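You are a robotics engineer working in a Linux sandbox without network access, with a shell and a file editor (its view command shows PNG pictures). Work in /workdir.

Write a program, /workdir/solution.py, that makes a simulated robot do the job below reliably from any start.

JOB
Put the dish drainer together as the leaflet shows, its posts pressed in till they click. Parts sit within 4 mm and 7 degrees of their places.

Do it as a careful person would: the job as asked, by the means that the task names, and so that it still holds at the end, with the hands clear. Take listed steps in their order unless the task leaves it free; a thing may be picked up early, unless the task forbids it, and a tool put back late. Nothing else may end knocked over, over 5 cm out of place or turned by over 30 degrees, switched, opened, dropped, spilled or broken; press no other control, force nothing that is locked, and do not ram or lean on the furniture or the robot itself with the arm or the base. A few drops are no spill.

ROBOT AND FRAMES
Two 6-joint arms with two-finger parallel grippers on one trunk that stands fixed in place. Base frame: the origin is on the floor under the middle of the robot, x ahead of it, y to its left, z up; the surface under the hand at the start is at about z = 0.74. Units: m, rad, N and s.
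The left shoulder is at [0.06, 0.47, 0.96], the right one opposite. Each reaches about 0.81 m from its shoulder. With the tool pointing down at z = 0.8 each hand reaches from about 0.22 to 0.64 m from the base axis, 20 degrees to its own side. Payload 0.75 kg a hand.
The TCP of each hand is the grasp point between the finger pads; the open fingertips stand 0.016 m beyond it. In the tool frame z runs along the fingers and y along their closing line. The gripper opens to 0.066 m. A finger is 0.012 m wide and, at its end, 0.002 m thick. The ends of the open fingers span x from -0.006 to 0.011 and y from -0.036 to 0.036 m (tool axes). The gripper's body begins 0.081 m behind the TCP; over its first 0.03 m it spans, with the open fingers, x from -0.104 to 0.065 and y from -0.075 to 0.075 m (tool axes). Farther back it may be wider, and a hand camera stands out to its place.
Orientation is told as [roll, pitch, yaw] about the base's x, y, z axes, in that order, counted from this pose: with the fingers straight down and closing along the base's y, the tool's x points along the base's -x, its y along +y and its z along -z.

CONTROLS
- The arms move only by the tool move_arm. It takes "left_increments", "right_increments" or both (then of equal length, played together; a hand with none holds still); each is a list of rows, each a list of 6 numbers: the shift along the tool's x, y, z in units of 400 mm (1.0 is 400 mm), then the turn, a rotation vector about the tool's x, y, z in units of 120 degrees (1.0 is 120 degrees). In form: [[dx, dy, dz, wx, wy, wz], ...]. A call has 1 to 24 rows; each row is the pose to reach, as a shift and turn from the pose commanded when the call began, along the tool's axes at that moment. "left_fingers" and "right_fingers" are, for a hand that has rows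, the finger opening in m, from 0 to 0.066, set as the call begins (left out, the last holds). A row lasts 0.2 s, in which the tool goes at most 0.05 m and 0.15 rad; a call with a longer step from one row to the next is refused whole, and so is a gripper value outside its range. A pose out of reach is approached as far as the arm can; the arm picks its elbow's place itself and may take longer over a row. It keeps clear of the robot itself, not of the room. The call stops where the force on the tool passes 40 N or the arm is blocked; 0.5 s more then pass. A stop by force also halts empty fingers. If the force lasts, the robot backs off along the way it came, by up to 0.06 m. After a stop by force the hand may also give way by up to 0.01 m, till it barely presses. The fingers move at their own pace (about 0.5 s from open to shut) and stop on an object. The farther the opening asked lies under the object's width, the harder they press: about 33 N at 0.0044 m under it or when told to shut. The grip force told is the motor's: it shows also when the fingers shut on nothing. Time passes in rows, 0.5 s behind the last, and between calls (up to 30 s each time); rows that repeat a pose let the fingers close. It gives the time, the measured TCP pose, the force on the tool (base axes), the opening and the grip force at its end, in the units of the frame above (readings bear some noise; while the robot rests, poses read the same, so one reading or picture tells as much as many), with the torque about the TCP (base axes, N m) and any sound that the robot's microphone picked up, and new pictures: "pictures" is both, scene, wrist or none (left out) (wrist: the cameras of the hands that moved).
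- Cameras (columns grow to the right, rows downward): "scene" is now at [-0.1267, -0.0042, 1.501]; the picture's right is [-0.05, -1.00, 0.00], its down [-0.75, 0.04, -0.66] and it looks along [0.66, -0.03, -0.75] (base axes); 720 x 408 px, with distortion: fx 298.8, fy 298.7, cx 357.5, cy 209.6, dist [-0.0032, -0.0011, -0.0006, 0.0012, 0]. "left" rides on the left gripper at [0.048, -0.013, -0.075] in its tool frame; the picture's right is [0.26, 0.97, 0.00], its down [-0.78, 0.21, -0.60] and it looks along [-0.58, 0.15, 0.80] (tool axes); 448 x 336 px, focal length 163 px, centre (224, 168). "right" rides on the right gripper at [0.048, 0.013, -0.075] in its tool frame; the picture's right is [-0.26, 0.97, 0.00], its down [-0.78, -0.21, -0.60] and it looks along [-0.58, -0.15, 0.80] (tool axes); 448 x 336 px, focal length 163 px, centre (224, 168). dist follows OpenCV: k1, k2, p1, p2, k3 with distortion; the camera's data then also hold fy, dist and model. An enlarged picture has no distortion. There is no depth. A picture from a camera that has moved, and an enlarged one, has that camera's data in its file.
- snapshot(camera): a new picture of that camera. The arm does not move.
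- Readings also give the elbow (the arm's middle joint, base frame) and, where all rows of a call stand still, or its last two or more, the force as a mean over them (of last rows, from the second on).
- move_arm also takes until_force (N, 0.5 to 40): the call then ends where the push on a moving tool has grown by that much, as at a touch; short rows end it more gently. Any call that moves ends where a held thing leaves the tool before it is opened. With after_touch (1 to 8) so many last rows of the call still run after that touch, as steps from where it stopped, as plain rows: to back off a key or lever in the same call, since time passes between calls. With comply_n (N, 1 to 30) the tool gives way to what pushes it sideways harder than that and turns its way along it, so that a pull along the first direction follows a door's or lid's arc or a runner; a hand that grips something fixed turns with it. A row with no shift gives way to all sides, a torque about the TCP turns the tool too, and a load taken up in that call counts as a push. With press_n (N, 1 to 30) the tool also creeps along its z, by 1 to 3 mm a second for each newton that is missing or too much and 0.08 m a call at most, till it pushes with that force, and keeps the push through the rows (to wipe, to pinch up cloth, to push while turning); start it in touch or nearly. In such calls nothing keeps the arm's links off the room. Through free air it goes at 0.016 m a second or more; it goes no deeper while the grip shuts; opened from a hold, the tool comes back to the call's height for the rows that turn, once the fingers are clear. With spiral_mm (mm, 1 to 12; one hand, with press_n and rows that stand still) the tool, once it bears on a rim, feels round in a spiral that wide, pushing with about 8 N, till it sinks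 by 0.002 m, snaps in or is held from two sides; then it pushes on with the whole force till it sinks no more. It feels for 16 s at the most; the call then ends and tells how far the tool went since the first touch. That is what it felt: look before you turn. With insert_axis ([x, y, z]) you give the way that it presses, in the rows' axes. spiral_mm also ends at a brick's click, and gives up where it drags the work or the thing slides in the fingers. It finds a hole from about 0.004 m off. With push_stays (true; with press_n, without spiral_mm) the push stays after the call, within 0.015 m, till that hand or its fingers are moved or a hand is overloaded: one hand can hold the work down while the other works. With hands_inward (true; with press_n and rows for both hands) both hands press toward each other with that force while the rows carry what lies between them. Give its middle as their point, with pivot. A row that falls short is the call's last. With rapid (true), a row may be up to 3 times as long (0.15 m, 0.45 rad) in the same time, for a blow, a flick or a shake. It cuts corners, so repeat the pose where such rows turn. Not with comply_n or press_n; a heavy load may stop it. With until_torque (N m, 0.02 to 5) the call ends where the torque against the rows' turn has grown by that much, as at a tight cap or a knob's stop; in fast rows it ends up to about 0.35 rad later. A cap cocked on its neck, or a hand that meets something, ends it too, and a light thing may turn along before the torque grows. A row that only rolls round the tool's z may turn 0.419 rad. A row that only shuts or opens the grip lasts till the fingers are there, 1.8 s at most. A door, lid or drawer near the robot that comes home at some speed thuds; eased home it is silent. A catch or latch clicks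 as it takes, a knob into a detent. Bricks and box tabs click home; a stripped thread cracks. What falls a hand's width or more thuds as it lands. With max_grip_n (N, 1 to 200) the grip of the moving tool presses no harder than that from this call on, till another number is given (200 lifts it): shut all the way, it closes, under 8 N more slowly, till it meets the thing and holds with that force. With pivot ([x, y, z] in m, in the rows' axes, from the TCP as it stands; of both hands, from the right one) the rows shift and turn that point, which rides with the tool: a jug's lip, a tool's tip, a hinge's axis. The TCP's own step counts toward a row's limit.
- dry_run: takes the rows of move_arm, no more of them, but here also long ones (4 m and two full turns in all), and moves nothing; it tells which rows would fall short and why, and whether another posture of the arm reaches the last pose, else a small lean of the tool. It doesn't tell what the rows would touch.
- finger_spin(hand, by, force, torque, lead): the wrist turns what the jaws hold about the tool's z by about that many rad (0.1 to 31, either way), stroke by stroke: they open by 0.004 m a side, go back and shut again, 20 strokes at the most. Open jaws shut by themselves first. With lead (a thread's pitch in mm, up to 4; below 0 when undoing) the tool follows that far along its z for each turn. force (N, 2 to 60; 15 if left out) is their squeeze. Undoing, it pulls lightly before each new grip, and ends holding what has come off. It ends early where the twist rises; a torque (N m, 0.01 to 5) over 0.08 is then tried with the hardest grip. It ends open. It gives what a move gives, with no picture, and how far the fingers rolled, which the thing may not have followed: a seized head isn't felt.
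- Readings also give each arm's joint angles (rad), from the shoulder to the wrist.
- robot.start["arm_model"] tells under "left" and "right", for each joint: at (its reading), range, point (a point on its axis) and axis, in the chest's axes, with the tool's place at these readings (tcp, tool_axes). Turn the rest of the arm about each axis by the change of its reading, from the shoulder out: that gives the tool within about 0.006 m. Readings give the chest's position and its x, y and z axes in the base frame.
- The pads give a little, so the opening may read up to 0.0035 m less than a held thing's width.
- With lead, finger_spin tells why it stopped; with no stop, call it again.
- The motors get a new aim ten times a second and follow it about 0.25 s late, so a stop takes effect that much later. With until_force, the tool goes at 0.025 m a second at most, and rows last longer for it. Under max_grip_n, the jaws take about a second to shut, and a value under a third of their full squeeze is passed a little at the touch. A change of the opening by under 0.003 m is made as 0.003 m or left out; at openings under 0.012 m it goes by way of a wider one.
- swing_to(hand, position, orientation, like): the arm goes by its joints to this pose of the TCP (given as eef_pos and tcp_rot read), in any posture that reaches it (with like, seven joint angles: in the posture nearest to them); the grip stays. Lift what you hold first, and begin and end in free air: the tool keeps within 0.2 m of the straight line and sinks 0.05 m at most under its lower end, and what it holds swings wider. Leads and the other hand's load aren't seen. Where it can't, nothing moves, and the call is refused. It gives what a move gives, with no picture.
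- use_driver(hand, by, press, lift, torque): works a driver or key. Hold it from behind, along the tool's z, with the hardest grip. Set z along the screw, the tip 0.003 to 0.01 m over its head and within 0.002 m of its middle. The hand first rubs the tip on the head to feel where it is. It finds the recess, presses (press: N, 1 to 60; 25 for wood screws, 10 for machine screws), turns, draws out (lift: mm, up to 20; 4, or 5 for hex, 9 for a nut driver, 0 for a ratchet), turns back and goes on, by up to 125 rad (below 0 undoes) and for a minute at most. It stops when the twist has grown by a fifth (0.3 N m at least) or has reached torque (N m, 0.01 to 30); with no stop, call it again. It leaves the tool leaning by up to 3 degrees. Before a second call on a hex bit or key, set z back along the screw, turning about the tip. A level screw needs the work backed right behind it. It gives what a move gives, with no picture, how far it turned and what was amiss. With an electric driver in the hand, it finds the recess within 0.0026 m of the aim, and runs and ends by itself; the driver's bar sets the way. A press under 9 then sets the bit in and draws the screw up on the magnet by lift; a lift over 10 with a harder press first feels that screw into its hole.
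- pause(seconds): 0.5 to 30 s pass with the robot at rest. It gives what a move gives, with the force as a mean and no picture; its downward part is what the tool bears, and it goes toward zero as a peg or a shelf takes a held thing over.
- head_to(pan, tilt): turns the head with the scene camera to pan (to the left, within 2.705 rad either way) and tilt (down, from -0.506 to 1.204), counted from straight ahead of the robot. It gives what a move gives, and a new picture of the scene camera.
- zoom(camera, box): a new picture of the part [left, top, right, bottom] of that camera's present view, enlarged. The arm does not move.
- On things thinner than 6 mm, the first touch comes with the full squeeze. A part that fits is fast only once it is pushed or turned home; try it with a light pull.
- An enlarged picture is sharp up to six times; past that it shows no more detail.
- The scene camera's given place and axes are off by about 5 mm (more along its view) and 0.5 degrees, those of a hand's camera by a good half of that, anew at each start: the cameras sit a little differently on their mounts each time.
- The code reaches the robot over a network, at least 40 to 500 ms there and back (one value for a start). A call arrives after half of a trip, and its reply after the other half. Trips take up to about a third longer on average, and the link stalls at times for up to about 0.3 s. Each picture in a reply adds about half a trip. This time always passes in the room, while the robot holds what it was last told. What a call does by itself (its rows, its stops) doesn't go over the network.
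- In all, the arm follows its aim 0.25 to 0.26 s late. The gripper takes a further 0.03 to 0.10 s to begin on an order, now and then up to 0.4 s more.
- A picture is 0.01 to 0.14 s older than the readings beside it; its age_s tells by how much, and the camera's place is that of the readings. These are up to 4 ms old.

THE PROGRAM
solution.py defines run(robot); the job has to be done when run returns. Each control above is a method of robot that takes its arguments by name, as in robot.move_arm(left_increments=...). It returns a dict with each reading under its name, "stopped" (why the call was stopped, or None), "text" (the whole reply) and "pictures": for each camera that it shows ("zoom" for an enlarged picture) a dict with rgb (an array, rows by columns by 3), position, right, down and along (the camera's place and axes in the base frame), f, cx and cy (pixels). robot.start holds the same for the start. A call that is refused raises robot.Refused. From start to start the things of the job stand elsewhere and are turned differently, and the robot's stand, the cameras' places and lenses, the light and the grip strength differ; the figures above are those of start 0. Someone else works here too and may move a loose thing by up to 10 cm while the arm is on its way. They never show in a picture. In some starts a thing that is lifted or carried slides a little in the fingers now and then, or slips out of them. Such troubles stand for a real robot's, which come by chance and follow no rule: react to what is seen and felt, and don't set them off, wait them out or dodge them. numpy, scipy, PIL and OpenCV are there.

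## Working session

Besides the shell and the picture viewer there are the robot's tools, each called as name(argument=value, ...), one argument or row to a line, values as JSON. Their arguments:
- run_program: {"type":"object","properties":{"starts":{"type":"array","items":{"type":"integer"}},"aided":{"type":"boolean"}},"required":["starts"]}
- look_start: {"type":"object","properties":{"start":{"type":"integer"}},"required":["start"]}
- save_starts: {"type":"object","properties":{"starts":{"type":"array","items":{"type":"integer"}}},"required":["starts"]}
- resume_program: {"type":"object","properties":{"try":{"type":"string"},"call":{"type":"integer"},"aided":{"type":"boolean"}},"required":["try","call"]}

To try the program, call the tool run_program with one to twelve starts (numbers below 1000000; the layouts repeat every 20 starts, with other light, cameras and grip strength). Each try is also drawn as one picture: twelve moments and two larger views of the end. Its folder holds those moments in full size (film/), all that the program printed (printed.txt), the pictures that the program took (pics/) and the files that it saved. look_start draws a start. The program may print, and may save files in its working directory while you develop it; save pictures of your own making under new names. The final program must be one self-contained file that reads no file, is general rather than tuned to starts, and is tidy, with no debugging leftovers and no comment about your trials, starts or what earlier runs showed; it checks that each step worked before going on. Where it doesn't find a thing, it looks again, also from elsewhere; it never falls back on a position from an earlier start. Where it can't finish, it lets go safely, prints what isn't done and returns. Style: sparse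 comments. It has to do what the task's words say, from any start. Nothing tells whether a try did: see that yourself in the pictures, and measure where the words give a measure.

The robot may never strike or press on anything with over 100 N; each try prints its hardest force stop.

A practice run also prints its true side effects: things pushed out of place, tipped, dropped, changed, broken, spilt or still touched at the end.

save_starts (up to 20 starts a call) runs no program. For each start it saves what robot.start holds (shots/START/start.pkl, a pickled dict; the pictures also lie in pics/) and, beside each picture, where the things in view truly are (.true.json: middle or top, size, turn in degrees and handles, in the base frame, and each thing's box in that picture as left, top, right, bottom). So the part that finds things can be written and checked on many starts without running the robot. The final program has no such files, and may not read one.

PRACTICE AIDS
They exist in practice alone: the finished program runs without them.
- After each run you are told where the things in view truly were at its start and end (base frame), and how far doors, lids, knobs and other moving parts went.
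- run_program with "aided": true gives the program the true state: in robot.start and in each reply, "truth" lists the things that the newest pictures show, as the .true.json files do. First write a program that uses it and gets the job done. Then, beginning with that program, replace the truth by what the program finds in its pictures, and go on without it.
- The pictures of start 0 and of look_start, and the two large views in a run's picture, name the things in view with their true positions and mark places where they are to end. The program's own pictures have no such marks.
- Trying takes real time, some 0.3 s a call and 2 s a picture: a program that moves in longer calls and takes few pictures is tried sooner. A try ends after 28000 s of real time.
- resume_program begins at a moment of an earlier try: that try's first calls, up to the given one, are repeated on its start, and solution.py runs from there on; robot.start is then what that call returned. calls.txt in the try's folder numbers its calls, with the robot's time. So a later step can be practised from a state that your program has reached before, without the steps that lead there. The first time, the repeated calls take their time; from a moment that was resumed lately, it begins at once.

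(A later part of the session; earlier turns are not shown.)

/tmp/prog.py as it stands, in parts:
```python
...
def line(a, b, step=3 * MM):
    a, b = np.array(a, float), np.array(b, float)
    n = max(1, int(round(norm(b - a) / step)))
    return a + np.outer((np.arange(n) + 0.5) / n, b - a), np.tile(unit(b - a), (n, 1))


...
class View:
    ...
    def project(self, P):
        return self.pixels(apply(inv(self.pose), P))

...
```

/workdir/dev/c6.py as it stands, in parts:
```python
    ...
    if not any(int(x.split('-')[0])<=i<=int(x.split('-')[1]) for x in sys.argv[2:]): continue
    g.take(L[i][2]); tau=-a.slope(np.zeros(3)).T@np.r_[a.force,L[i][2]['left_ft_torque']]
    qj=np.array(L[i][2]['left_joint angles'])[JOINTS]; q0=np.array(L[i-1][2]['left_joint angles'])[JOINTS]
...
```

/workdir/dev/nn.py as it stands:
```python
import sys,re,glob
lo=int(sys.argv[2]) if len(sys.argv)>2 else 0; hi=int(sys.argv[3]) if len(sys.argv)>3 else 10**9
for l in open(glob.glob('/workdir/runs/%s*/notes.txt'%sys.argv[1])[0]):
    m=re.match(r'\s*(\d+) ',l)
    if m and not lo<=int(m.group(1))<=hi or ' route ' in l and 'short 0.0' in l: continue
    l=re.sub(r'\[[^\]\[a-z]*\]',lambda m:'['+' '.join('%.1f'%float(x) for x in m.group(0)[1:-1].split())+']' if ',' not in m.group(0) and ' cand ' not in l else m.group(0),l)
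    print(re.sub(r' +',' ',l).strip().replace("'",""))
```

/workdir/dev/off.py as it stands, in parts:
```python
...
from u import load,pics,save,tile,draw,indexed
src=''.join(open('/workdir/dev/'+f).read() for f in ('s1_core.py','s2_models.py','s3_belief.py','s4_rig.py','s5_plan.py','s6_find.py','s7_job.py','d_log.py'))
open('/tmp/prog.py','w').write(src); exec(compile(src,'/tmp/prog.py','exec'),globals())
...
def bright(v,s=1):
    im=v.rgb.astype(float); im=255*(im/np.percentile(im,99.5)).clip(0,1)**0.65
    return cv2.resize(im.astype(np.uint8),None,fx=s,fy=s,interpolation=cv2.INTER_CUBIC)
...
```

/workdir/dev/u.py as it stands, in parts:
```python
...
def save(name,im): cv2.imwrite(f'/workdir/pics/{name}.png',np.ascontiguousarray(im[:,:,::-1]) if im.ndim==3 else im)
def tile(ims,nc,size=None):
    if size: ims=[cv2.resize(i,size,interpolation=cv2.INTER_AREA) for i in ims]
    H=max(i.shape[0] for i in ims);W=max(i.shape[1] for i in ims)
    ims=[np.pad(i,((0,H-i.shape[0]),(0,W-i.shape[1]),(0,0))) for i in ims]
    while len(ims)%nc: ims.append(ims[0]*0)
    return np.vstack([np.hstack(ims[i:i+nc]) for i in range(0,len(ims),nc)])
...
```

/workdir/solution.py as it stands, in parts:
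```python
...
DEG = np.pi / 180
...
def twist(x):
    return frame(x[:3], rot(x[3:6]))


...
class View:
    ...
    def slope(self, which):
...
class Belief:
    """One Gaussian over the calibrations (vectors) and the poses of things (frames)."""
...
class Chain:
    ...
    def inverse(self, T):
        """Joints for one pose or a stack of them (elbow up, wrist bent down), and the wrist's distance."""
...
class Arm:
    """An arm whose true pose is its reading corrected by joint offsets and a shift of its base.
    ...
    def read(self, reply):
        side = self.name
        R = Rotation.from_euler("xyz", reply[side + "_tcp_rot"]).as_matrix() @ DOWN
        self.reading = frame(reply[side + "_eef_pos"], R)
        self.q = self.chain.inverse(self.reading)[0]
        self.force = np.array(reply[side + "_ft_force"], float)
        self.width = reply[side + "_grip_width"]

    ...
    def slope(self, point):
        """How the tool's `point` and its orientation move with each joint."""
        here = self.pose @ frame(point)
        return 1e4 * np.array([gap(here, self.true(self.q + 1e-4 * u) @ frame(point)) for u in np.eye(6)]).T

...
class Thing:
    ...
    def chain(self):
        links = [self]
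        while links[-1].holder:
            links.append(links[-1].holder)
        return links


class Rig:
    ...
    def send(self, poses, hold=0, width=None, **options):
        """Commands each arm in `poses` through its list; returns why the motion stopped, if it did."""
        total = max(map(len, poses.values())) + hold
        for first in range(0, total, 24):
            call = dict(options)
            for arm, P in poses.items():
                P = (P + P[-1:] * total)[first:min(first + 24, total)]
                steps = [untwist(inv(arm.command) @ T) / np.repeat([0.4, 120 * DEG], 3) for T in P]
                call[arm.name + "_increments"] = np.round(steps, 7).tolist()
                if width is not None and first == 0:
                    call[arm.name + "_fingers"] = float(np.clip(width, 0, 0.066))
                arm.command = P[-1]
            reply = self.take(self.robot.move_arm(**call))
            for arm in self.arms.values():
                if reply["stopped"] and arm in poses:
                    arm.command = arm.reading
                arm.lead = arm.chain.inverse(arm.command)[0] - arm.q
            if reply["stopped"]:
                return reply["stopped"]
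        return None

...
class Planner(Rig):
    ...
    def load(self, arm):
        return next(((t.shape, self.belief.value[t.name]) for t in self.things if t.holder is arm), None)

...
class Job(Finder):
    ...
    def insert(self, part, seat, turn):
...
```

```bash
cd /workdir; python dev/nn.py 014 | cut -c1-330; cat > dev/c7.py <<'EOF'
import sys,pickle,glob,numpy as np
sys.path.insert(0,'/workdir')
from solution import *
rows=[]
for run in sys.argv[1:]:
    L=pickle.load(open(glob.glob('/workdir/runs/%s*/log.pkl'%run)[0],'rb'))
    b=Belief(); arms={s:Arm(s,L[0][2],b) for s in ('left','right')}
    for name,k,r,st in L[1:]:
        if name!='move_arm': continue
        for s,a in arms.items():
            a.read(r)
            if s+'_increments' in k:
                a.command=a.command@twist(np.array(k[s+'_increments'][-1])*np.repeat([0.4,120*DEG],3))
                if r['stopped']: a.command=a.reading; continue
                lead=a.chain.inverse(a.command)[0]-a.q
                tau=a.slope(np.zeros(3)).T@np.r_[r[s+'_ft_force'],r[s+'_ft_torque']]
                rows.append(np.r_[lead,tau])
R=np.array(rows)
for j in range(6):
    A=np.c_[R[:,j],np.ones(len(R))]; c=np.linalg.lstsq(A,R[:,6+j],rcond=None)[0]
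    print(j,'k %.1f off %.3f res %.3f sd %.3f'%(c[0],c[1],np.std(R[:,6+j]-A@c),np.std(R[:,6+j])),np.std(R[:,j]))
EOF
python dev/c7.py 014
```

```text
2 TEXT stopped in row 11 (left hand): the force on the tool passed its limit at 40 N (the readings are from after the stop); the commanded pose is now the measured one [stops so far: 1, the hardest at 40 N, stopped in row 11 (left hand): the force on the tool passed its limit at 40 N (the readings are from after the stop); the c
3 TEXT None [stops so far: 1, the hardest at 40 N]
4 TEXT None [stops so far: 1, the hardest at 40 N]
5 TEXT None [stops so far: 1, the hardest at 40 N]
6 TEXT None [stops so far: 1, the hardest at 40 N]
7 TEXT None [stops so far: 1, the hardest at 40 N]
8 TEXT None [stops so far: 1, the hardest at 40 N]
9 TEXT None [stops so far: 1, the hardest at 40 N]
10 TEXT None [stops so far: 1, the hardest at 40 N]
11 TEXT None [stops so far: 1, the hardest at 40 N]
12 TEXT None [stops so far: 1, the hardest at 40 N]
13 TEXT None [stops so far: 1, the hardest at 40 N]
14 TEXT None [stops so far: 1, the hardest at 40 N]
15 TEXT None [stops so far: 1, the hardest at 40 N]
16 TEXT None [stops so far: 1, the hardest at 40 N]
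17 TEXT None [stops so far: 1, the hardest at 40 N]
18 TEXT None [the left forearm leant on something, up to 5 N, stops so far: 1, the hardest at 40 N]
19 TEXT None [the left forearm leant on something, up to 19 N, stops so far: 1, the hardest at 40 N]
20 TEXT None [the left forearm leant on something, up to 22 N, stops so far: 1, the hardest at 40 N]
21 TEXT None [the left forearm leant on something, up to 28 N, stops so far: 1, the hardest at 40 N]
22 TEXT None [the left forearm leant on something, up to 34 N, hardest press of base, trunk or arm so far: 34 N, stops so far: 1, the hardest at 40 N]
22 touch [460.3 552.4 817.6] [-4.2 -2.7 8.4]
23 TEXT None [the left forearm leant on something, up to 35 N, hardest press of base, trunk or arm so far: 35 N, stops so far: 1, the hardest at 40 N]
23 push (0, 0, -5) [458.7 553.0 815.3] [-2.6 -4.3 7.3] [-6.3 70.5 5.3 19.9 -9.2 -23.6] None
24 TEXT None [the left forearm leant on something, up to 34 N, hardest press of base, trunk or arm so far: 35 N, stops so far: 1, the hardest at 40 N]
24 push (0, 0, -10) [455.3 553.7 810.6] [-2.3 -3.4 7.3] [-10.8 70.7 6.5 23.3 -4.3 -26.7] None
25 TEXT None [the left forearm leant on something, up to 35 N, hardest press of base, trunk or arm so far: 35 N, stops so far: 1, the hardest at 40 N]
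25 push (0, 0, -15) [452.6 554.8 806.2] [-2.6 -2.9 9.1] [-12.1 68.0 7.6 13.6 -8.9 -13.0] None
26 TEXT None [the left forearm leant on something, up to 35 N, hardest press of base, trunk or arm so far: 35 N, stops so far: 1, the hardest at 40 N]
26 push (4, 0, -15) [452.6 553.8 806.4] [-3.8 -4.4 7.1] [-11.1 67.2 2.7 21.9 -0.9 -21.5] None
27 TEXT None [the left forearm leant on something, up to 36 N, hardest press of base, trunk or arm so far: 36 N, stops so far: 1, the hardest at 40 N]
27 push (-4, 0, -15) [450.3 555.1 803.9] [-3.3 -4.8 7.8] [-16.1 68.5 9.0 12.2 -7.6 -17.1] None
28 TEXT None [the left forearm leant on something, up to 36 N, hardest press of base, trunk or arm so far: 36 N, stops so far: 1, the hardest at 40 N]
28 push (0, 4, -15) [450.0 555.5 802.5] [-1.4 -9.0 10.3] [-24.8 64.0 2.4 10.7 -12.1 -2.9] None
29 TEXT None [the left forearm leant on something, up to 39 N, hardest press of base, trunk or arm so far: 38 N, stops so far: 1, the hardest at 40 N]
29 push (0, -4, -15) [450.9 549.8 804.3] [-0.8 -3.4 7.7] [-8.6 64.6 2.2 3.6 -0.2 -7.8] None
30 TEXT None [the left forearm leant on something, up to 38 N, hardest press of base, trunk or arm so far: 38 N, stops so far: 1, the hardest at 40 N]
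30 push (0, 0, -20) [446.6 554.1 799.9] [-3.3 -4.6 7.5] [-14.9 66.1 2.5 19.1 -10.1 -16.3] None
31 TEXT stopped in row 4 (left hand): the arm was blocked (forearm on something outside); the commanded pose is now the measured one [the left forearm leant on something, up to 41 N, hardest press of base, trunk or arm so far: 41 N, stops so far: 2, the hardest at 40 N, stopped in row 4 (left hand): the arm was blocked (forearm 
31 push (0, 0, -10) [451.4 538.4 802.9] [1.2 0.4 -1.2] [0.0 0.0 0.0 0.0 0.0 0.0] stopped in row 4 (left hand): the arm was blocked (forearm on something outside); the commanded pose is now the measured one
32 TEXT stopped in row 3 (left hand): the arm was blocked (upper arm on something outside); the commanded pose is now the measured one [the left upper arm leant on something, up to 28 N, hardest press of base, trunk or arm so far: 41 N, stops so far: 3, the hardest at 40 N, stopped in row 3 (left hand): the arm was blocked (uppe
32 push (0, 0, 0) [450.3 541.8 800.3] [0.3 -0.5 -0.5] [0.0 0.0 0.0 0.0 0.0 0.0] stopped in row 3 (left hand): the arm was blocked (upper arm on something outside); the commanded pose is now the measured one
33 TEXT stopped in row 18 (left hand): the force on the tool passed its limit at 40 N (the readings are from after the stop); the commanded pose is now the measured one [the left upper arm leant on something, up to 11 N, hardest press of base, trunk or arm so far: 41 N, stops so far: 4, the hardest at 40 N, stopped in row 18 (le
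34 TEXT None [hardest press of base, trunk or arm so far: 41 N, stops so far: 4, the hardest at 40 N]
35 TEXT None [hardest press of base, trunk or arm so far: 41 N, stops so far: 4, the hardest at 40 N]
36 TEXT None [hardest press of base, trunk or arm so far: 41 N, stops so far: 4, the hardest at 40 N]
37 TEXT None [hardest press of base, trunk or arm so far: 41 N, stops so far: 4, the hardest at 40 N]
38 TEXT None [hardest press of base, trunk or arm so far: 41 N, stops so far: 4, the hardest at 40 N]
39 TEXT None [hardest press of base, trunk or arm so far: 41 N, stops so far: 4, the hardest at 40 N]
40 TEXT None [hardest press of base, trunk or arm so far: 41 N, stops so far: 4, the hardest at 40 N]
41 TEXT None [hardest press of base, trunk or arm so far: 41 N, stops so far: 4, the hardest at 40 N]
42 TEXT None [hardest press of base, trunk or arm so far: 41 N, stops so far: 4, the hardest at 40 N]
43 TEXT None [hardest press of base, trunk or arm so far: 41 N, stops so far: 4, the hardest at 40 N]
44 TEXT None [hardest press of base, trunk or arm so far: 41 N, stops so far: 4, the hardest at 40 N]
44 touch [420.3 602.0 758.7] [-10.3 -6.5 16.9]
45 TEXT None [hardest press of base, trunk or arm so far: 41 N, stops so far: 4, the hardest at 40 N]
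45 push (0, 0, -5) [420.3 601.5 758.6] [-9.1 -2.9 19.9] [3.6 21.1 -2.3 6.5 -29.0 4.7] None
46 TEXT None [hardest press of base, trunk or arm so far: 41 N, stops so far: 4, the hardest at 40 N]
46 push (0, 0, -10) [420.3 601.5 758.3] [-11.2 -3.8 28.4] [5.9 25.4 -0.8 12.9 -38.9 7.8] None
47 TEXT None [hardest press of base, trunk or arm so far: 41 N, stops so far: 4, the hardest at 40 N]
47 push (0, 0, -15) [420.1 601.8 758.2] [-12.0 -1.7 34.0] [13.3 34.4 -3.0 14.7 -38.8 13.2] None
48 TEXT stopped in row 3 (left hand): the force on the tool passed its limit at 45 N (the readings are from after the stop); the commanded pose is now the measured one [hardest press of base, trunk or arm so far: 41 N, stops so far: 5, the hardest at 45 N, stopped in row 3 (left hand): the force on the tool passed its limit at 4
48 push (4, 0, -15) [419.9 602.2 758.9] [-1.7 -2.6 10.5] [0.0 0.0 0.0 0.0 0.0 0.0] stopped in row 3 (left hand): the force on the tool passed its limit at 45 N (the readings are from after the stop); the commanded pose is now the measured one
49 TEXT None [hardest press of base, trunk or arm so far: 41 N, stops so far: 5, the hardest at 45 N]
49 push (-4, 0, -15) [419.8 601.9 758.8] [-5.7 5.3 22.1] [11.7 38.9 -0.4 26.2 -16.5 4.2] None
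50 TEXT None [hardest press of base, trunk or arm so far: 41 N, stops so far: 5, the hardest at 45 N]
50 push (0, 4, -15) [420.0 601.9 758.4] [-12.9 -1.6 26.5] [6.4 35.3 -4.4 3.8 -22.0 -0.0] None
51 TEXT stopped in row 3 (left hand): the force on the tool passed its limit at 47 N (the readings are from after the stop); the commanded pose is now the measured one [hardest press of base, trunk or arm so far: 41 N, stops so far: 6, the hardest at 47 N, stopped in row 3 (left hand): the force on the tool passed its limit at 4
51 push (0, -4, -15) [419.8 602.3 758.9] [-1.9 -2.3 9.7] [0.0 0.0 0.0 0.0 0.0 0.0] stopped in row 3 (left hand): the force on the tool passed its limit at 47 N (the readings are from after the stop); the commanded pose is now the measured one
52 TEXT stopped in row 4 (left hand): the force on the tool passed its limit at 42 N (the readings are from after the stop); the commanded pose is now the measured one [hardest press of base, trunk or arm so far: 41 N, stops so far: 7, the hardest at 47 N, stopped in row 4 (left hand): the force on the tool passed its limit at 4
52 push (0, 0, -20) [419.7 602.4 759.0] [-2.6 -1.9 9.7] [0.0 0.0 0.0 0.0 0.0 0.0] stopped in row 4 (left hand): the force on the tool passed its limit at 42 N (the readings are from after the stop); the commanded pose is now the measured one
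53 TEXT None [hardest press of base, trunk or arm so far: 41 N, stops so far: 7, the hardest at 47 N]
53 push (0, 0, -10) [420.0 601.8 758.5] [-11.3 2.8 23.1] [13.3 32.3 -5.9 4.8 -24.2 9.5] None
54 TEXT None [hardest press of base, trunk or arm so far: 41 N, stops so far: 7, the hardest at 47 N]
54 push (0, 0, 0) [420.2 601.9 758.9] [-9.7 0.0 13.8] [7.9 21.1 -5.0 -10.8 -9.4 5.3] None
55 TEXT None [hardest press of base, trunk or arm so far: 41 N, stops so far: 7, the hardest at 47 N]
55 cpu 0 calls 56
0 k -129.3 off 0.345 res 0.560 sd 1.962 0.014545404892291438
1 k -38.2 off -0.989 res 1.984 sd 2.187 0.02409654095171099
2 k -106.8 off 0.440 res 0.545 sd 0.761 0.00497068201071667
3 k -20.4 off 0.210 res 0.278 sd 0.366 0.011656825263663729
4 k -102.7 off -0.060 res 0.775 sd 1.187 0.008754621093328172
5 k -4.9 off -0.091 res 0.079 sd 0.104 0.01378953882557491
```

View /workdir/runs/014_start14/film.png

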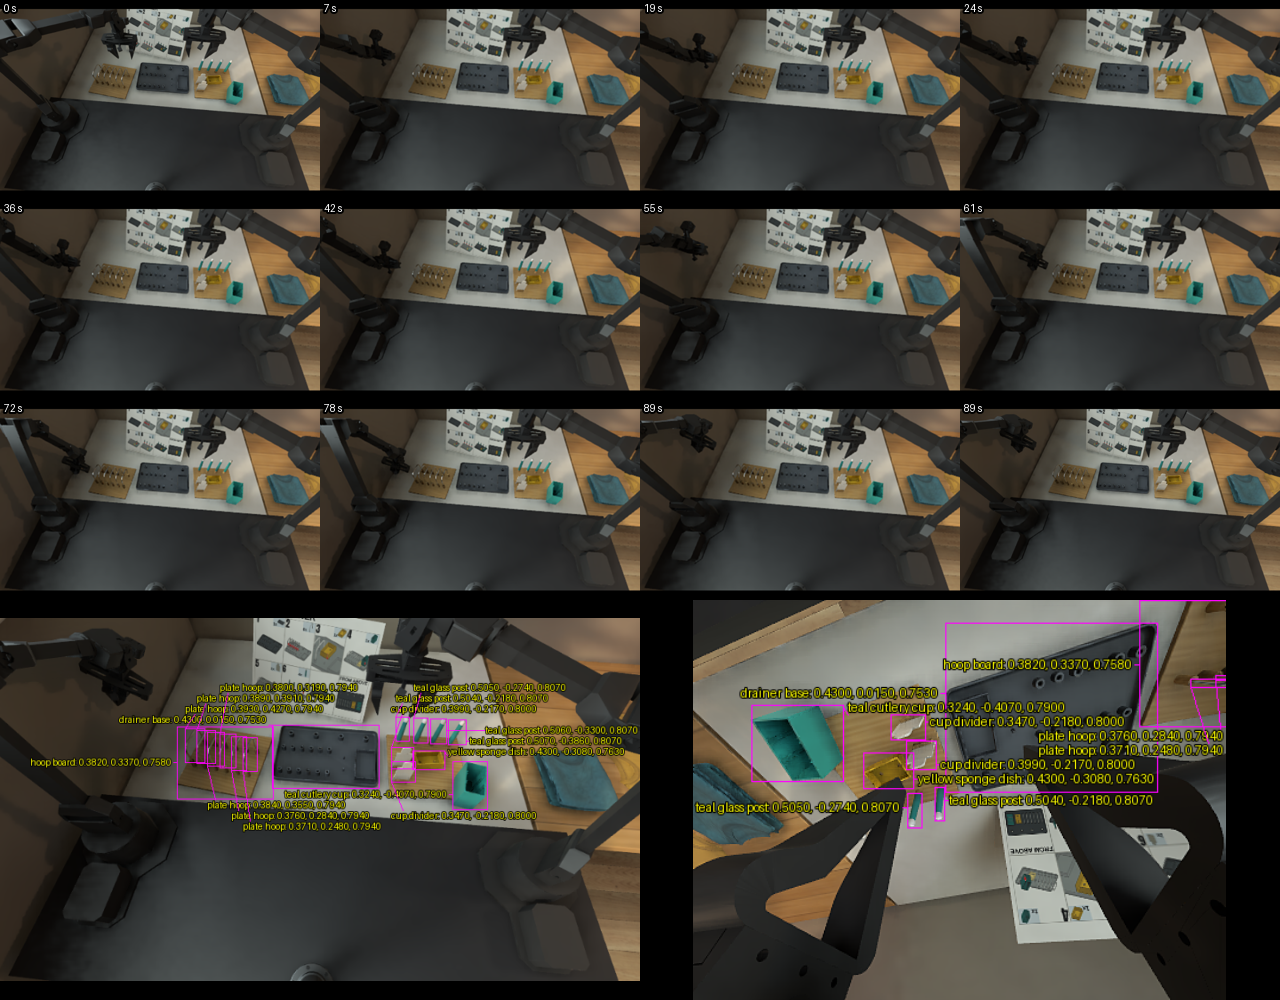

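```bash
cd /workdir; python - <<'EOF'
import pickle,numpy as np
L=pickle.load(open('runs/014_start14/log.pkl','rb'))
for i in (0,1,2,3,10,17,22,31,32,33,44):
    r=L[i][2]; print(i,r['left_eef_pos'],r['left_tcp_rot'],r['left_joint angles'] if 'left_joint angles' in r else [k for k in r if 'joint' in k],r['left_elbow'])
print(L[0][2]['arm_model']['left']['range'])
print(L[2][2]['text'])
print(list(L[10][2].keys()))
EOF
```

```text
0 [0.3611, 0.2113, 0.9875] [0.009, 0.007, 0.0] [0.71, 0.155, 0.0, 1.618, -0.002, 1.381, 0.709] [0.1399, 0.402, 1.247]
1 [0.43, 0.5606, 0.9399] [-0.026, -0.6, -0.107] [-0.394, -0.11, 0.0, 2.243, 0.586, 0.559, -0.942] [0.0839, 0.48, 1.265]
2 [0.45, 0.5511, 0.8704] [-0.085, -0.705, -0.122] [-0.407, 0.117, 0.0, 2.323, 1.328, 0.424, -1.738] [0.146, 0.5072, 1.251]
3 [0.4523, 0.5511, 0.8726] [-0.087, -0.719, -0.119] [-0.407, 0.115, 0.0, 2.323, 1.365, 0.426, -1.772] [0.146, 0.5072, 1.251]
10 [0.4553, 0.5503, 0.8496] [-0.076, -0.731, -0.14] [-0.405, 0.194, 0.0, 2.334, 1.578, 0.422, -2.016] [0.1669, 0.5161, 1.2429]
17 [0.4547, 0.5509, 0.82] [-0.075, -0.724, -0.136] [-0.403, 0.288, 0.0, 2.342, 1.803, 0.428, -2.26] [0.191, 0.526, 1.2308]
22 [0.4603, 0.5524, 0.8176] [-0.045, -0.761, -0.159] [-0.403, 0.311, 0.0, 2.344, 1.937, 0.449, -2.41] [0.197, 0.5279, 1.2271]
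31 [0.4514, 0.5384, 0.8029] [-0.028, -0.707, -0.181] [-0.351, 0.325, 0.0, 2.368, 1.997, 0.398, -2.454] [0.2031, 0.5219, 1.225]
32 [0.4503, 0.5418, 0.8003] [-0.053, -0.71, -0.157] [-0.372, 0.339, 0.0, 2.367, 1.984, 0.421, -2.445] [0.2052, 0.527, 1.2228]
33 [0.419, 0.5592, 0.918] [-0.07, -0.55, -0.059] [-0.403, -0.08, 0.0, 2.276, 0.595, 0.555, -0.934] [0.092, 0.4839, 1.2641]
44 [0.4203, 0.602, 0.7587] [0.606, -0.002, 0.005] [-0.051, 0.562, 0.0, 2.053, -0.969, 0.763, 0.756] [0.2699, 0.48, 1.182]
[[-3.05433, 3.05433], [-1.81514, 1.22173], [0.0, 0.0], [0.03491, 3.10669], [-3.05433, 3.05433], [-1.8326, 2.19911], [-3.05433, 3.05433]]
clock: 7.1
left_eef_pos: [0.45, 0.5511, 0.8704]
left_tcp_rot: [-0.085, -0.705, -0.122]
left_ft_force: [-0.4, -1.1, -1.1]
left_ft_torque: [0.07, 0.01, 0.09]
left_grip_width: 0.0
left_grasp_force: 0.0
left_joint angles: [-0.407, 0.117, 0.0, 2.323, 1.328, 0.424, -1.738]
left_elbow: [0.146, 0.5072, 1.251]
right_eef_pos: [0.3283, -0.1324, 1.0557]
right_tcp_rot: [-0.011, 0.007, 0.001]
right_ft_force: [0.8, 1.1, 0.2]
right_ft_torque: [-0.05, 0.06, -0.01]
right_grip_width: 0.0659
right_grasp_force: 0.0
right_joint angles: [0.899, 0.26, 0.0, 1.243, 0.0, 1.653, 0.895]
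right_elbow: [0.144, -0.3651, 1.235]
left joints allow a turn about the tool's z of: [1.222, -4.712]
chest position: [0.0, -0.0001, 0.96]
chest axes: [[1.0, 0.0001, 0.0], [-0.0001, 1.0, 0.0], [0.0, 0.0, 1.0]]
head pan, tilt: [0.089, 1.086]
stops so far: 1, the hardest at 40 N
stopped in row 11 (left hand): the force on the tool passed its limit at 40 N (the readings are from after the stop); the commanded pose is now the measured one
['stopped', 'text', 'clock', 'left_eef_pos', 'left_tcp_rot', 'left_ft_force', 'left_mean force', 'left_ft_torque', 'left_grip_width', 'left_grasp_force', 'left_joint angles', 'left_elbow', 'right_eef_pos', 'right_tcp_rot', 'right_ft_force', 'right_mean force', 'right_ft_torque', 'right_grip_width', 'right_grasp_force', 'right_joint angles', 'right_elbow', "left joints allow a turn about the tool's z of", 'chest position', 'chest axes', 'head pan, tilt', 'stops so far', 'pictures']
```

```bash
cd /workdir; cat dev/u.py | head -40; ls shots | tr '\n' ' '; cat > dev/w1.py <<'EOF'
import sys; sys.path.insert(0,'/workdir/dev')
from off import *
ims=[]
for s in range(20):
    st=pickle.load(open('/workdir/shots/%d/start.pkl'%s,'rb')); v=View(st['pictures']['scene']); im=bright(v)
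    for y in (-.6,.6):
        uv=v.project(np.array([(0.25,y,.74),(0.75,y,.74)])).round().astype(int)
        cv2.line(im,tuple(uv[0]),tuple(uv[1]),(255,0,0),1)
    cv2.putText(im,str(s),(5,25),0,.9,(255,255,0),2)
    ims.append(cv2.resize(im[:330],None,fx=.6,fy=.6,interpolation=cv2.INTER_AREA))
from PIL import Image
Image.fromarray(np.vstack([np.hstack(ims[k:k+4]) for k in range(0,20,4)])).save('/workdir/pics/v.png')
EOF
python dev/w1.py
```

```text
import pickle,numpy as np,cv2,sys
from x_lib import *
np.set_printoptions(precision=4,suppress=True,linewidth=200)
def load(run): 
    import glob
    return pickle.load(open(glob.glob(f'/workdir/runs/{run}*/log.pkl')[0],'rb'))
def pics(L): return [(i,n,c,p) for i,(n,k,r,_) in enumerate(L) for c,p in r.get('pictures',{}).items()]
def bp(p,uv,z):
    uv=np.atleast_2d(uv).astype(float)
    d=p['along']+np.outer((uv[:,0]-p['cx'])/p['f'],p['right'])+np.outer((uv[:,1]-p['cy'])/p['f'],p['down'])
    return p['position']+d*((z-p['position'][2])/d[:,2])[:,None]
def save(name,im): cv2.imwrite(f'/workdir/pics/{name}.png',np.ascontiguousarray(im[:,:,::-1]) if im.ndim==3 else im)
def tile(ims,nc,size=None):
    if size: ims=[cv2.resize(i,size,interpolation=cv2.INTER_AREA) for i in ims]
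    H=max(i.shape[0] for i in ims);W=max(i.shape[1] for i in ims)
    ims=[np.pad(i,((0,H-i.shape[0]),(0,W-i.shape[1]),(0,0))) for i in ims]
    while len(ims)%nc: ims.append(ims[0]*0)
    return np.vstack([np.hstack(ims[i:i+nc]) for i in range(0,len(ims),nc)])
from s1_core import *
def draw(sights,x=None,s=2,gain=None,crop=None):
    sights=sights if isinstance(sights,list) else [sights]
    v=sights[0].view
    im=v.rgb.astype(float); 
    im=255*(im/np.percentile(im,99.5)).clip(0,1)**0.65
    im=cv2.resize(im.astype(np.uint8),None,fx=s,fy=s,interpolation=cv2.INTER_CUBIC)
    for q in sights:
        if x is not None: 
            if not q.prepare(x): continue
        d,c=q.offsets(1.5)
        for uv,dd,cc in zip(q.uv,d,c):
            col=(0,255,0) if cc>0.4 and abs(dd)<1.2 else (255,0,0)
            cv2.circle(im,(int(round(((uv[0]+.5)*s-.5)*4)),int(round(((uv[1]+.5)*s-.5)*4))),4,col,-1,cv2.LINE_AA,2)
    return im
def fingers(w):
    return [solid(np.vstack([corners((-.008,s*(w/2-.002),.019),(.013,s*(w/2+.005),.018)),corners((-.016,s*(w/2-.002),-.06),(.024,s*(w/2+.045),-.059))])) for s in(1,-1)]
def indexed(fn):
    def g(eye):
        E=fn(eye); return np.c_[E,np.arange(len(E))]
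    return g
def geom_ba(fits,efn,G,keys,iters=4,reach=2,prior=.002):
0 1 10 11 12 13 14 15 16 17 18 19 2 3 4 5 6 7 8 9 
```

View /workdir/pics/v.png

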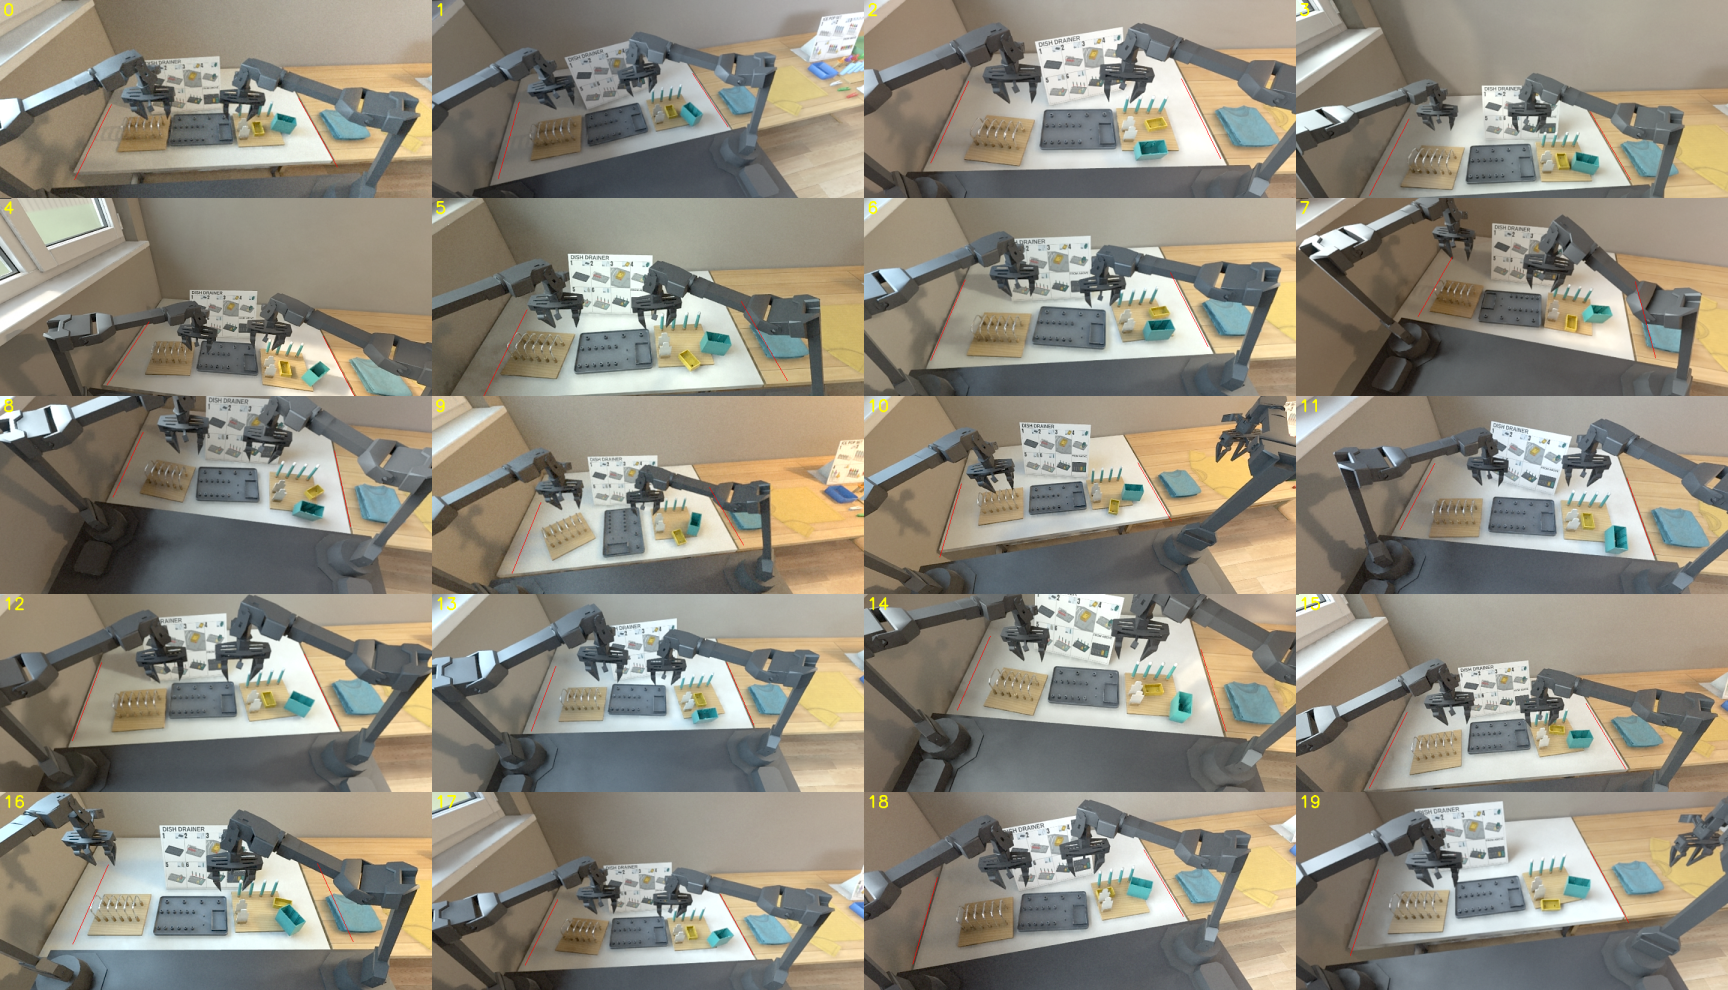

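```bash
cd /workdir; cat > dev/w1.py <<'EOF'
import sys; sys.path.insert(0,'/workdir/dev')
from off import *
ims=[]
for s in (4,0,15,11):
    st=pickle.load(open('/workdir/shots/%d/start.pkl'%s,'rb')); v=View(st['pictures']['scene']); im=bright(v,2)[:,:800].copy()
    for x in range(0,800,100): cv2.putText(im,str(x//2),(x,12),0,.4,(255,255,0),1); cv2.line(im,(x,0),(x,5),(255,255,0))
    for y in range(100,800,100): cv2.putText(im,str(y//2),(8,y),0,.4,(255,255,0),1); cv2.line(im,(0,y),(5,y),(255,255,0))
    ims.append(im[:720])
save('v',tile(ims,2))
EOF
python dev/w1.py
```

```text
(no output)
```

View /workdir/pics/v.png

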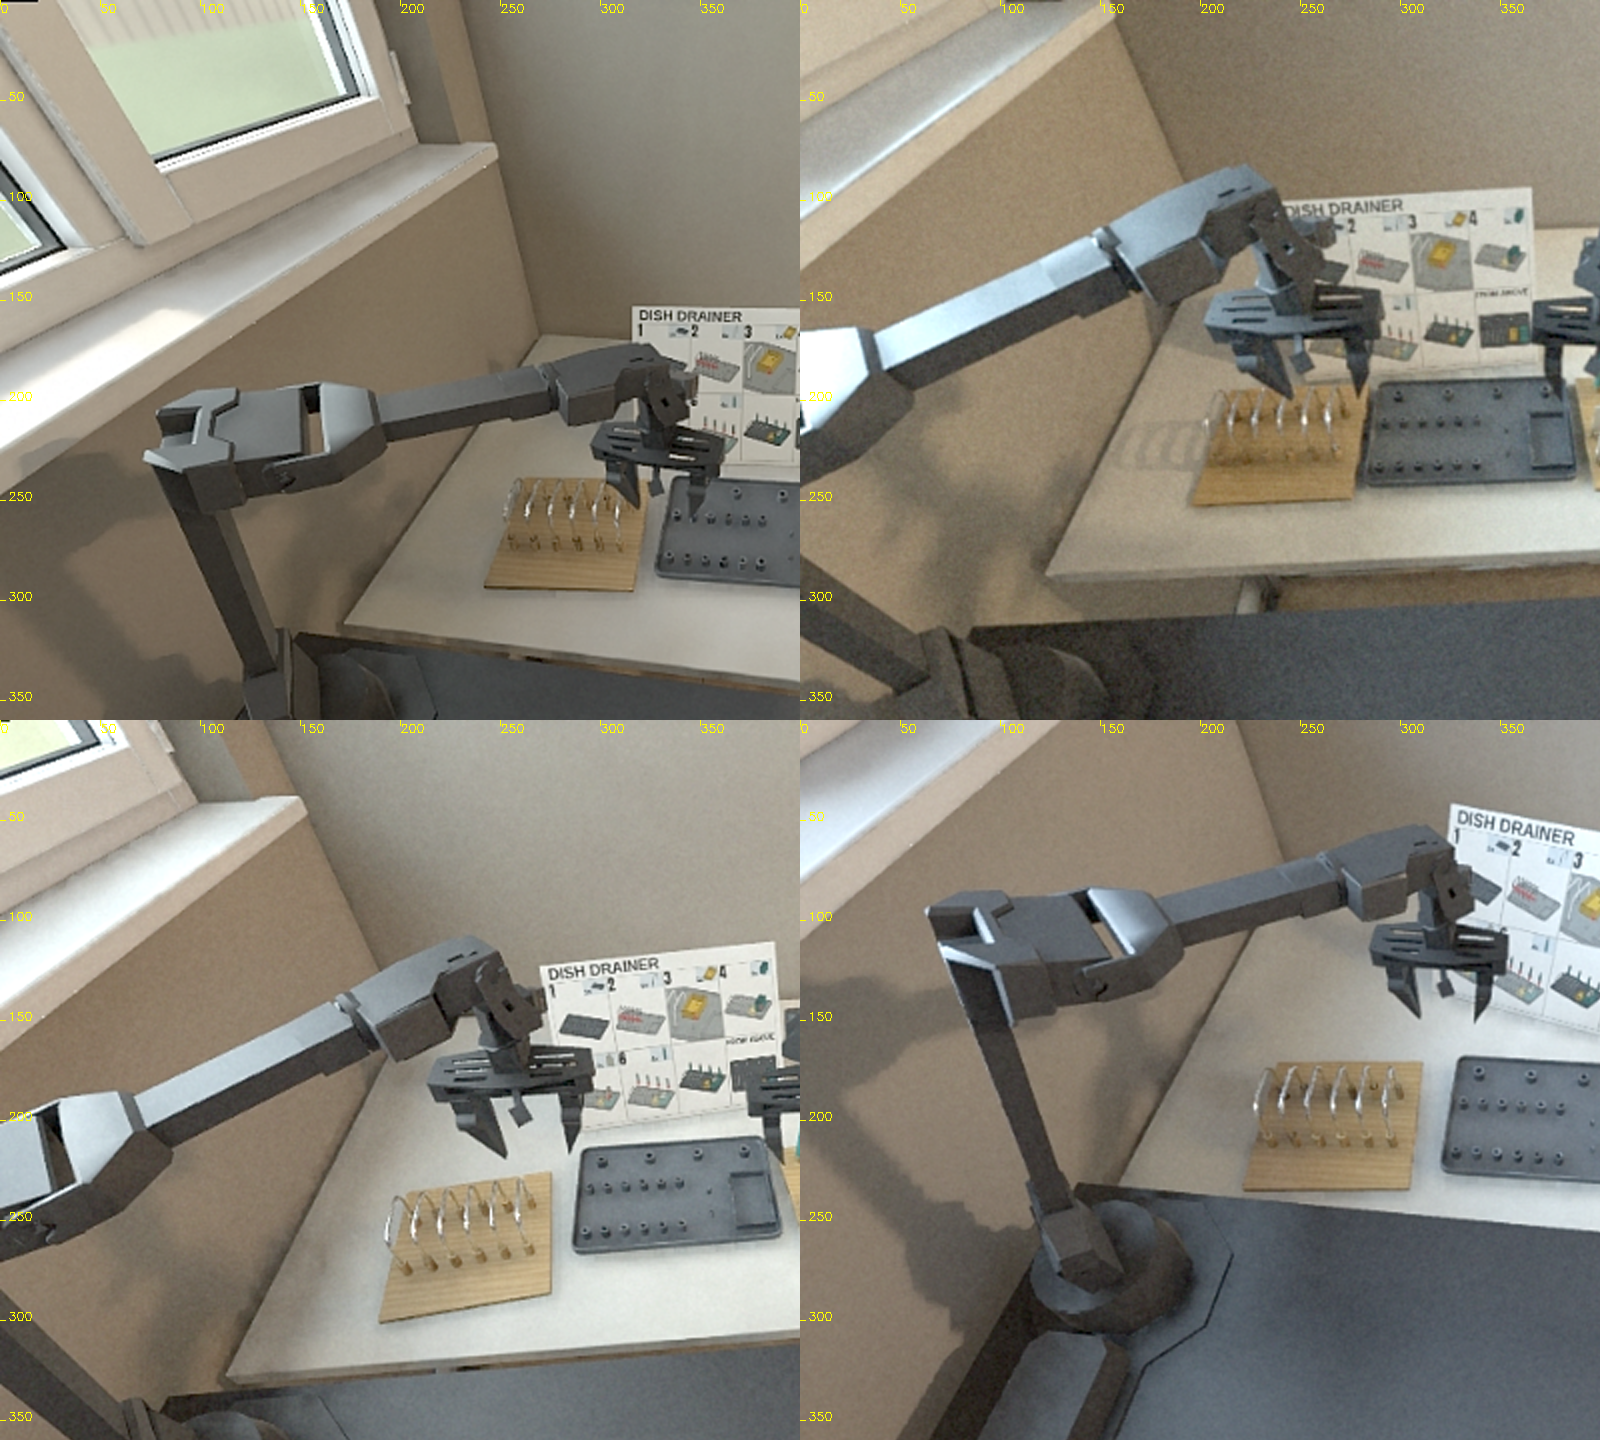

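```bash
cd /workdir; sed -i 's/^R=np.array(rows)/R=np.array(rows)[-19:-1]; print(np.c_[R[:,:6]*1e3,R[:,6:]].round(1))/' dev/c7.py; python dev/c7.py 014
```

```text
[[  1.4   6.7  -8.2   3.7  -4.3  -3.7  -0.1   0.3   1.2   0.4   0.5   0. ]
 [  3.4   1.5   4.3  10.9  -7.1  -8.7   0.4  -0.6  -0.6  -0.1  -0.    0. ]
 [  3.7   3.    4.2   4.2  -9.9  -0.1   0.2  -0.2   0.2   0.1   0.2   0. ]
 [  4.6   1.3   2.7   7.   -7.6  -3.2  -0.   -0.2   0.2   0.    0.3  -0. ]
 [  5.1   3.4   3.5   3.4 -10.4   2.5  -0.2  -0.3   0.1  -0.1   0.4  -0. ]
 [  4.1   4.7   2.    2.9 -10.8   1.8   0.   -0.2   0.2   0.    0.2  -0. ]
 [  4.7   8.1  -0.    3.5 -10.1   1.5  -0.2  -0.4   0.2   0.    0.4   0. ]
 [  4.4   5.4  -0.2   2.2 -11.2   4.2  -0.7  -0.3   0.6  -0.    0.7   0. ]
 [  5.5   5.9  -0.2   2.9 -10.5   4.4  -0.4  -0.5   0.4   0.1   0.6   0. ]
 [  5.6   7.9  -2.9   4.5  -9.3   0.9   0.2  -1.3   1.2   0.3   1.1  -0. ]
 [  4.1  17.8  -5.    0.5 -14.5   2.3   0.9  -4.    2.    0.6   2.1  -0. ]
 [  3.6  21.1  -2.3   6.5 -29.    4.7  -0.1  -5.2   1.   -0.1   2.8  -0.1]
 [  5.9  25.3  -0.8  12.9 -38.9   7.8  -0.2  -7.8   0.7  -0.3   3.8  -0.2]
 [ 13.3  34.4  -3.   14.7 -38.8  13.2  -1.   -9.6   0.2  -0.8   4.6  -0.2]
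 [ 11.7  38.9  -0.4  26.2 -16.5   4.2  -2.6  -6.8  -1.   -1.3   3.3  -0.2]
 [  6.4  35.3  -4.4   3.8 -22.   -0.   -1.3  -6.7   1.7  -0.1   4.1  -0.1]
 [ 13.3  32.3  -5.9   4.8 -24.2   9.5  -2.6  -5.9   1.4  -0.5   4.1  -0.1]
 [  7.9  21.1  -4.9 -10.8  -9.4   5.3  -1.4  -3.    2.    0.2   2.6   0. ]]
0 k -227.4 off 0.871 res 0.540 sd 0.925 0.003301936126474159
1 k -231.2 off 0.601 res 1.100 sd 3.156 0.012795502105026307
2 k -169.6 off 0.450 res 0.537 sd 0.809 0.00356721611830823
3 k -47.3 off 0.179 res 0.263 sd 0.430 0.00719606899377905
4 k -131.6 off -0.320 res 0.874 sd 1.602 0.010202163504732558
5 k -9.6 off -0.023 res 0.064 sd 0.079 0.00486685595368223
```

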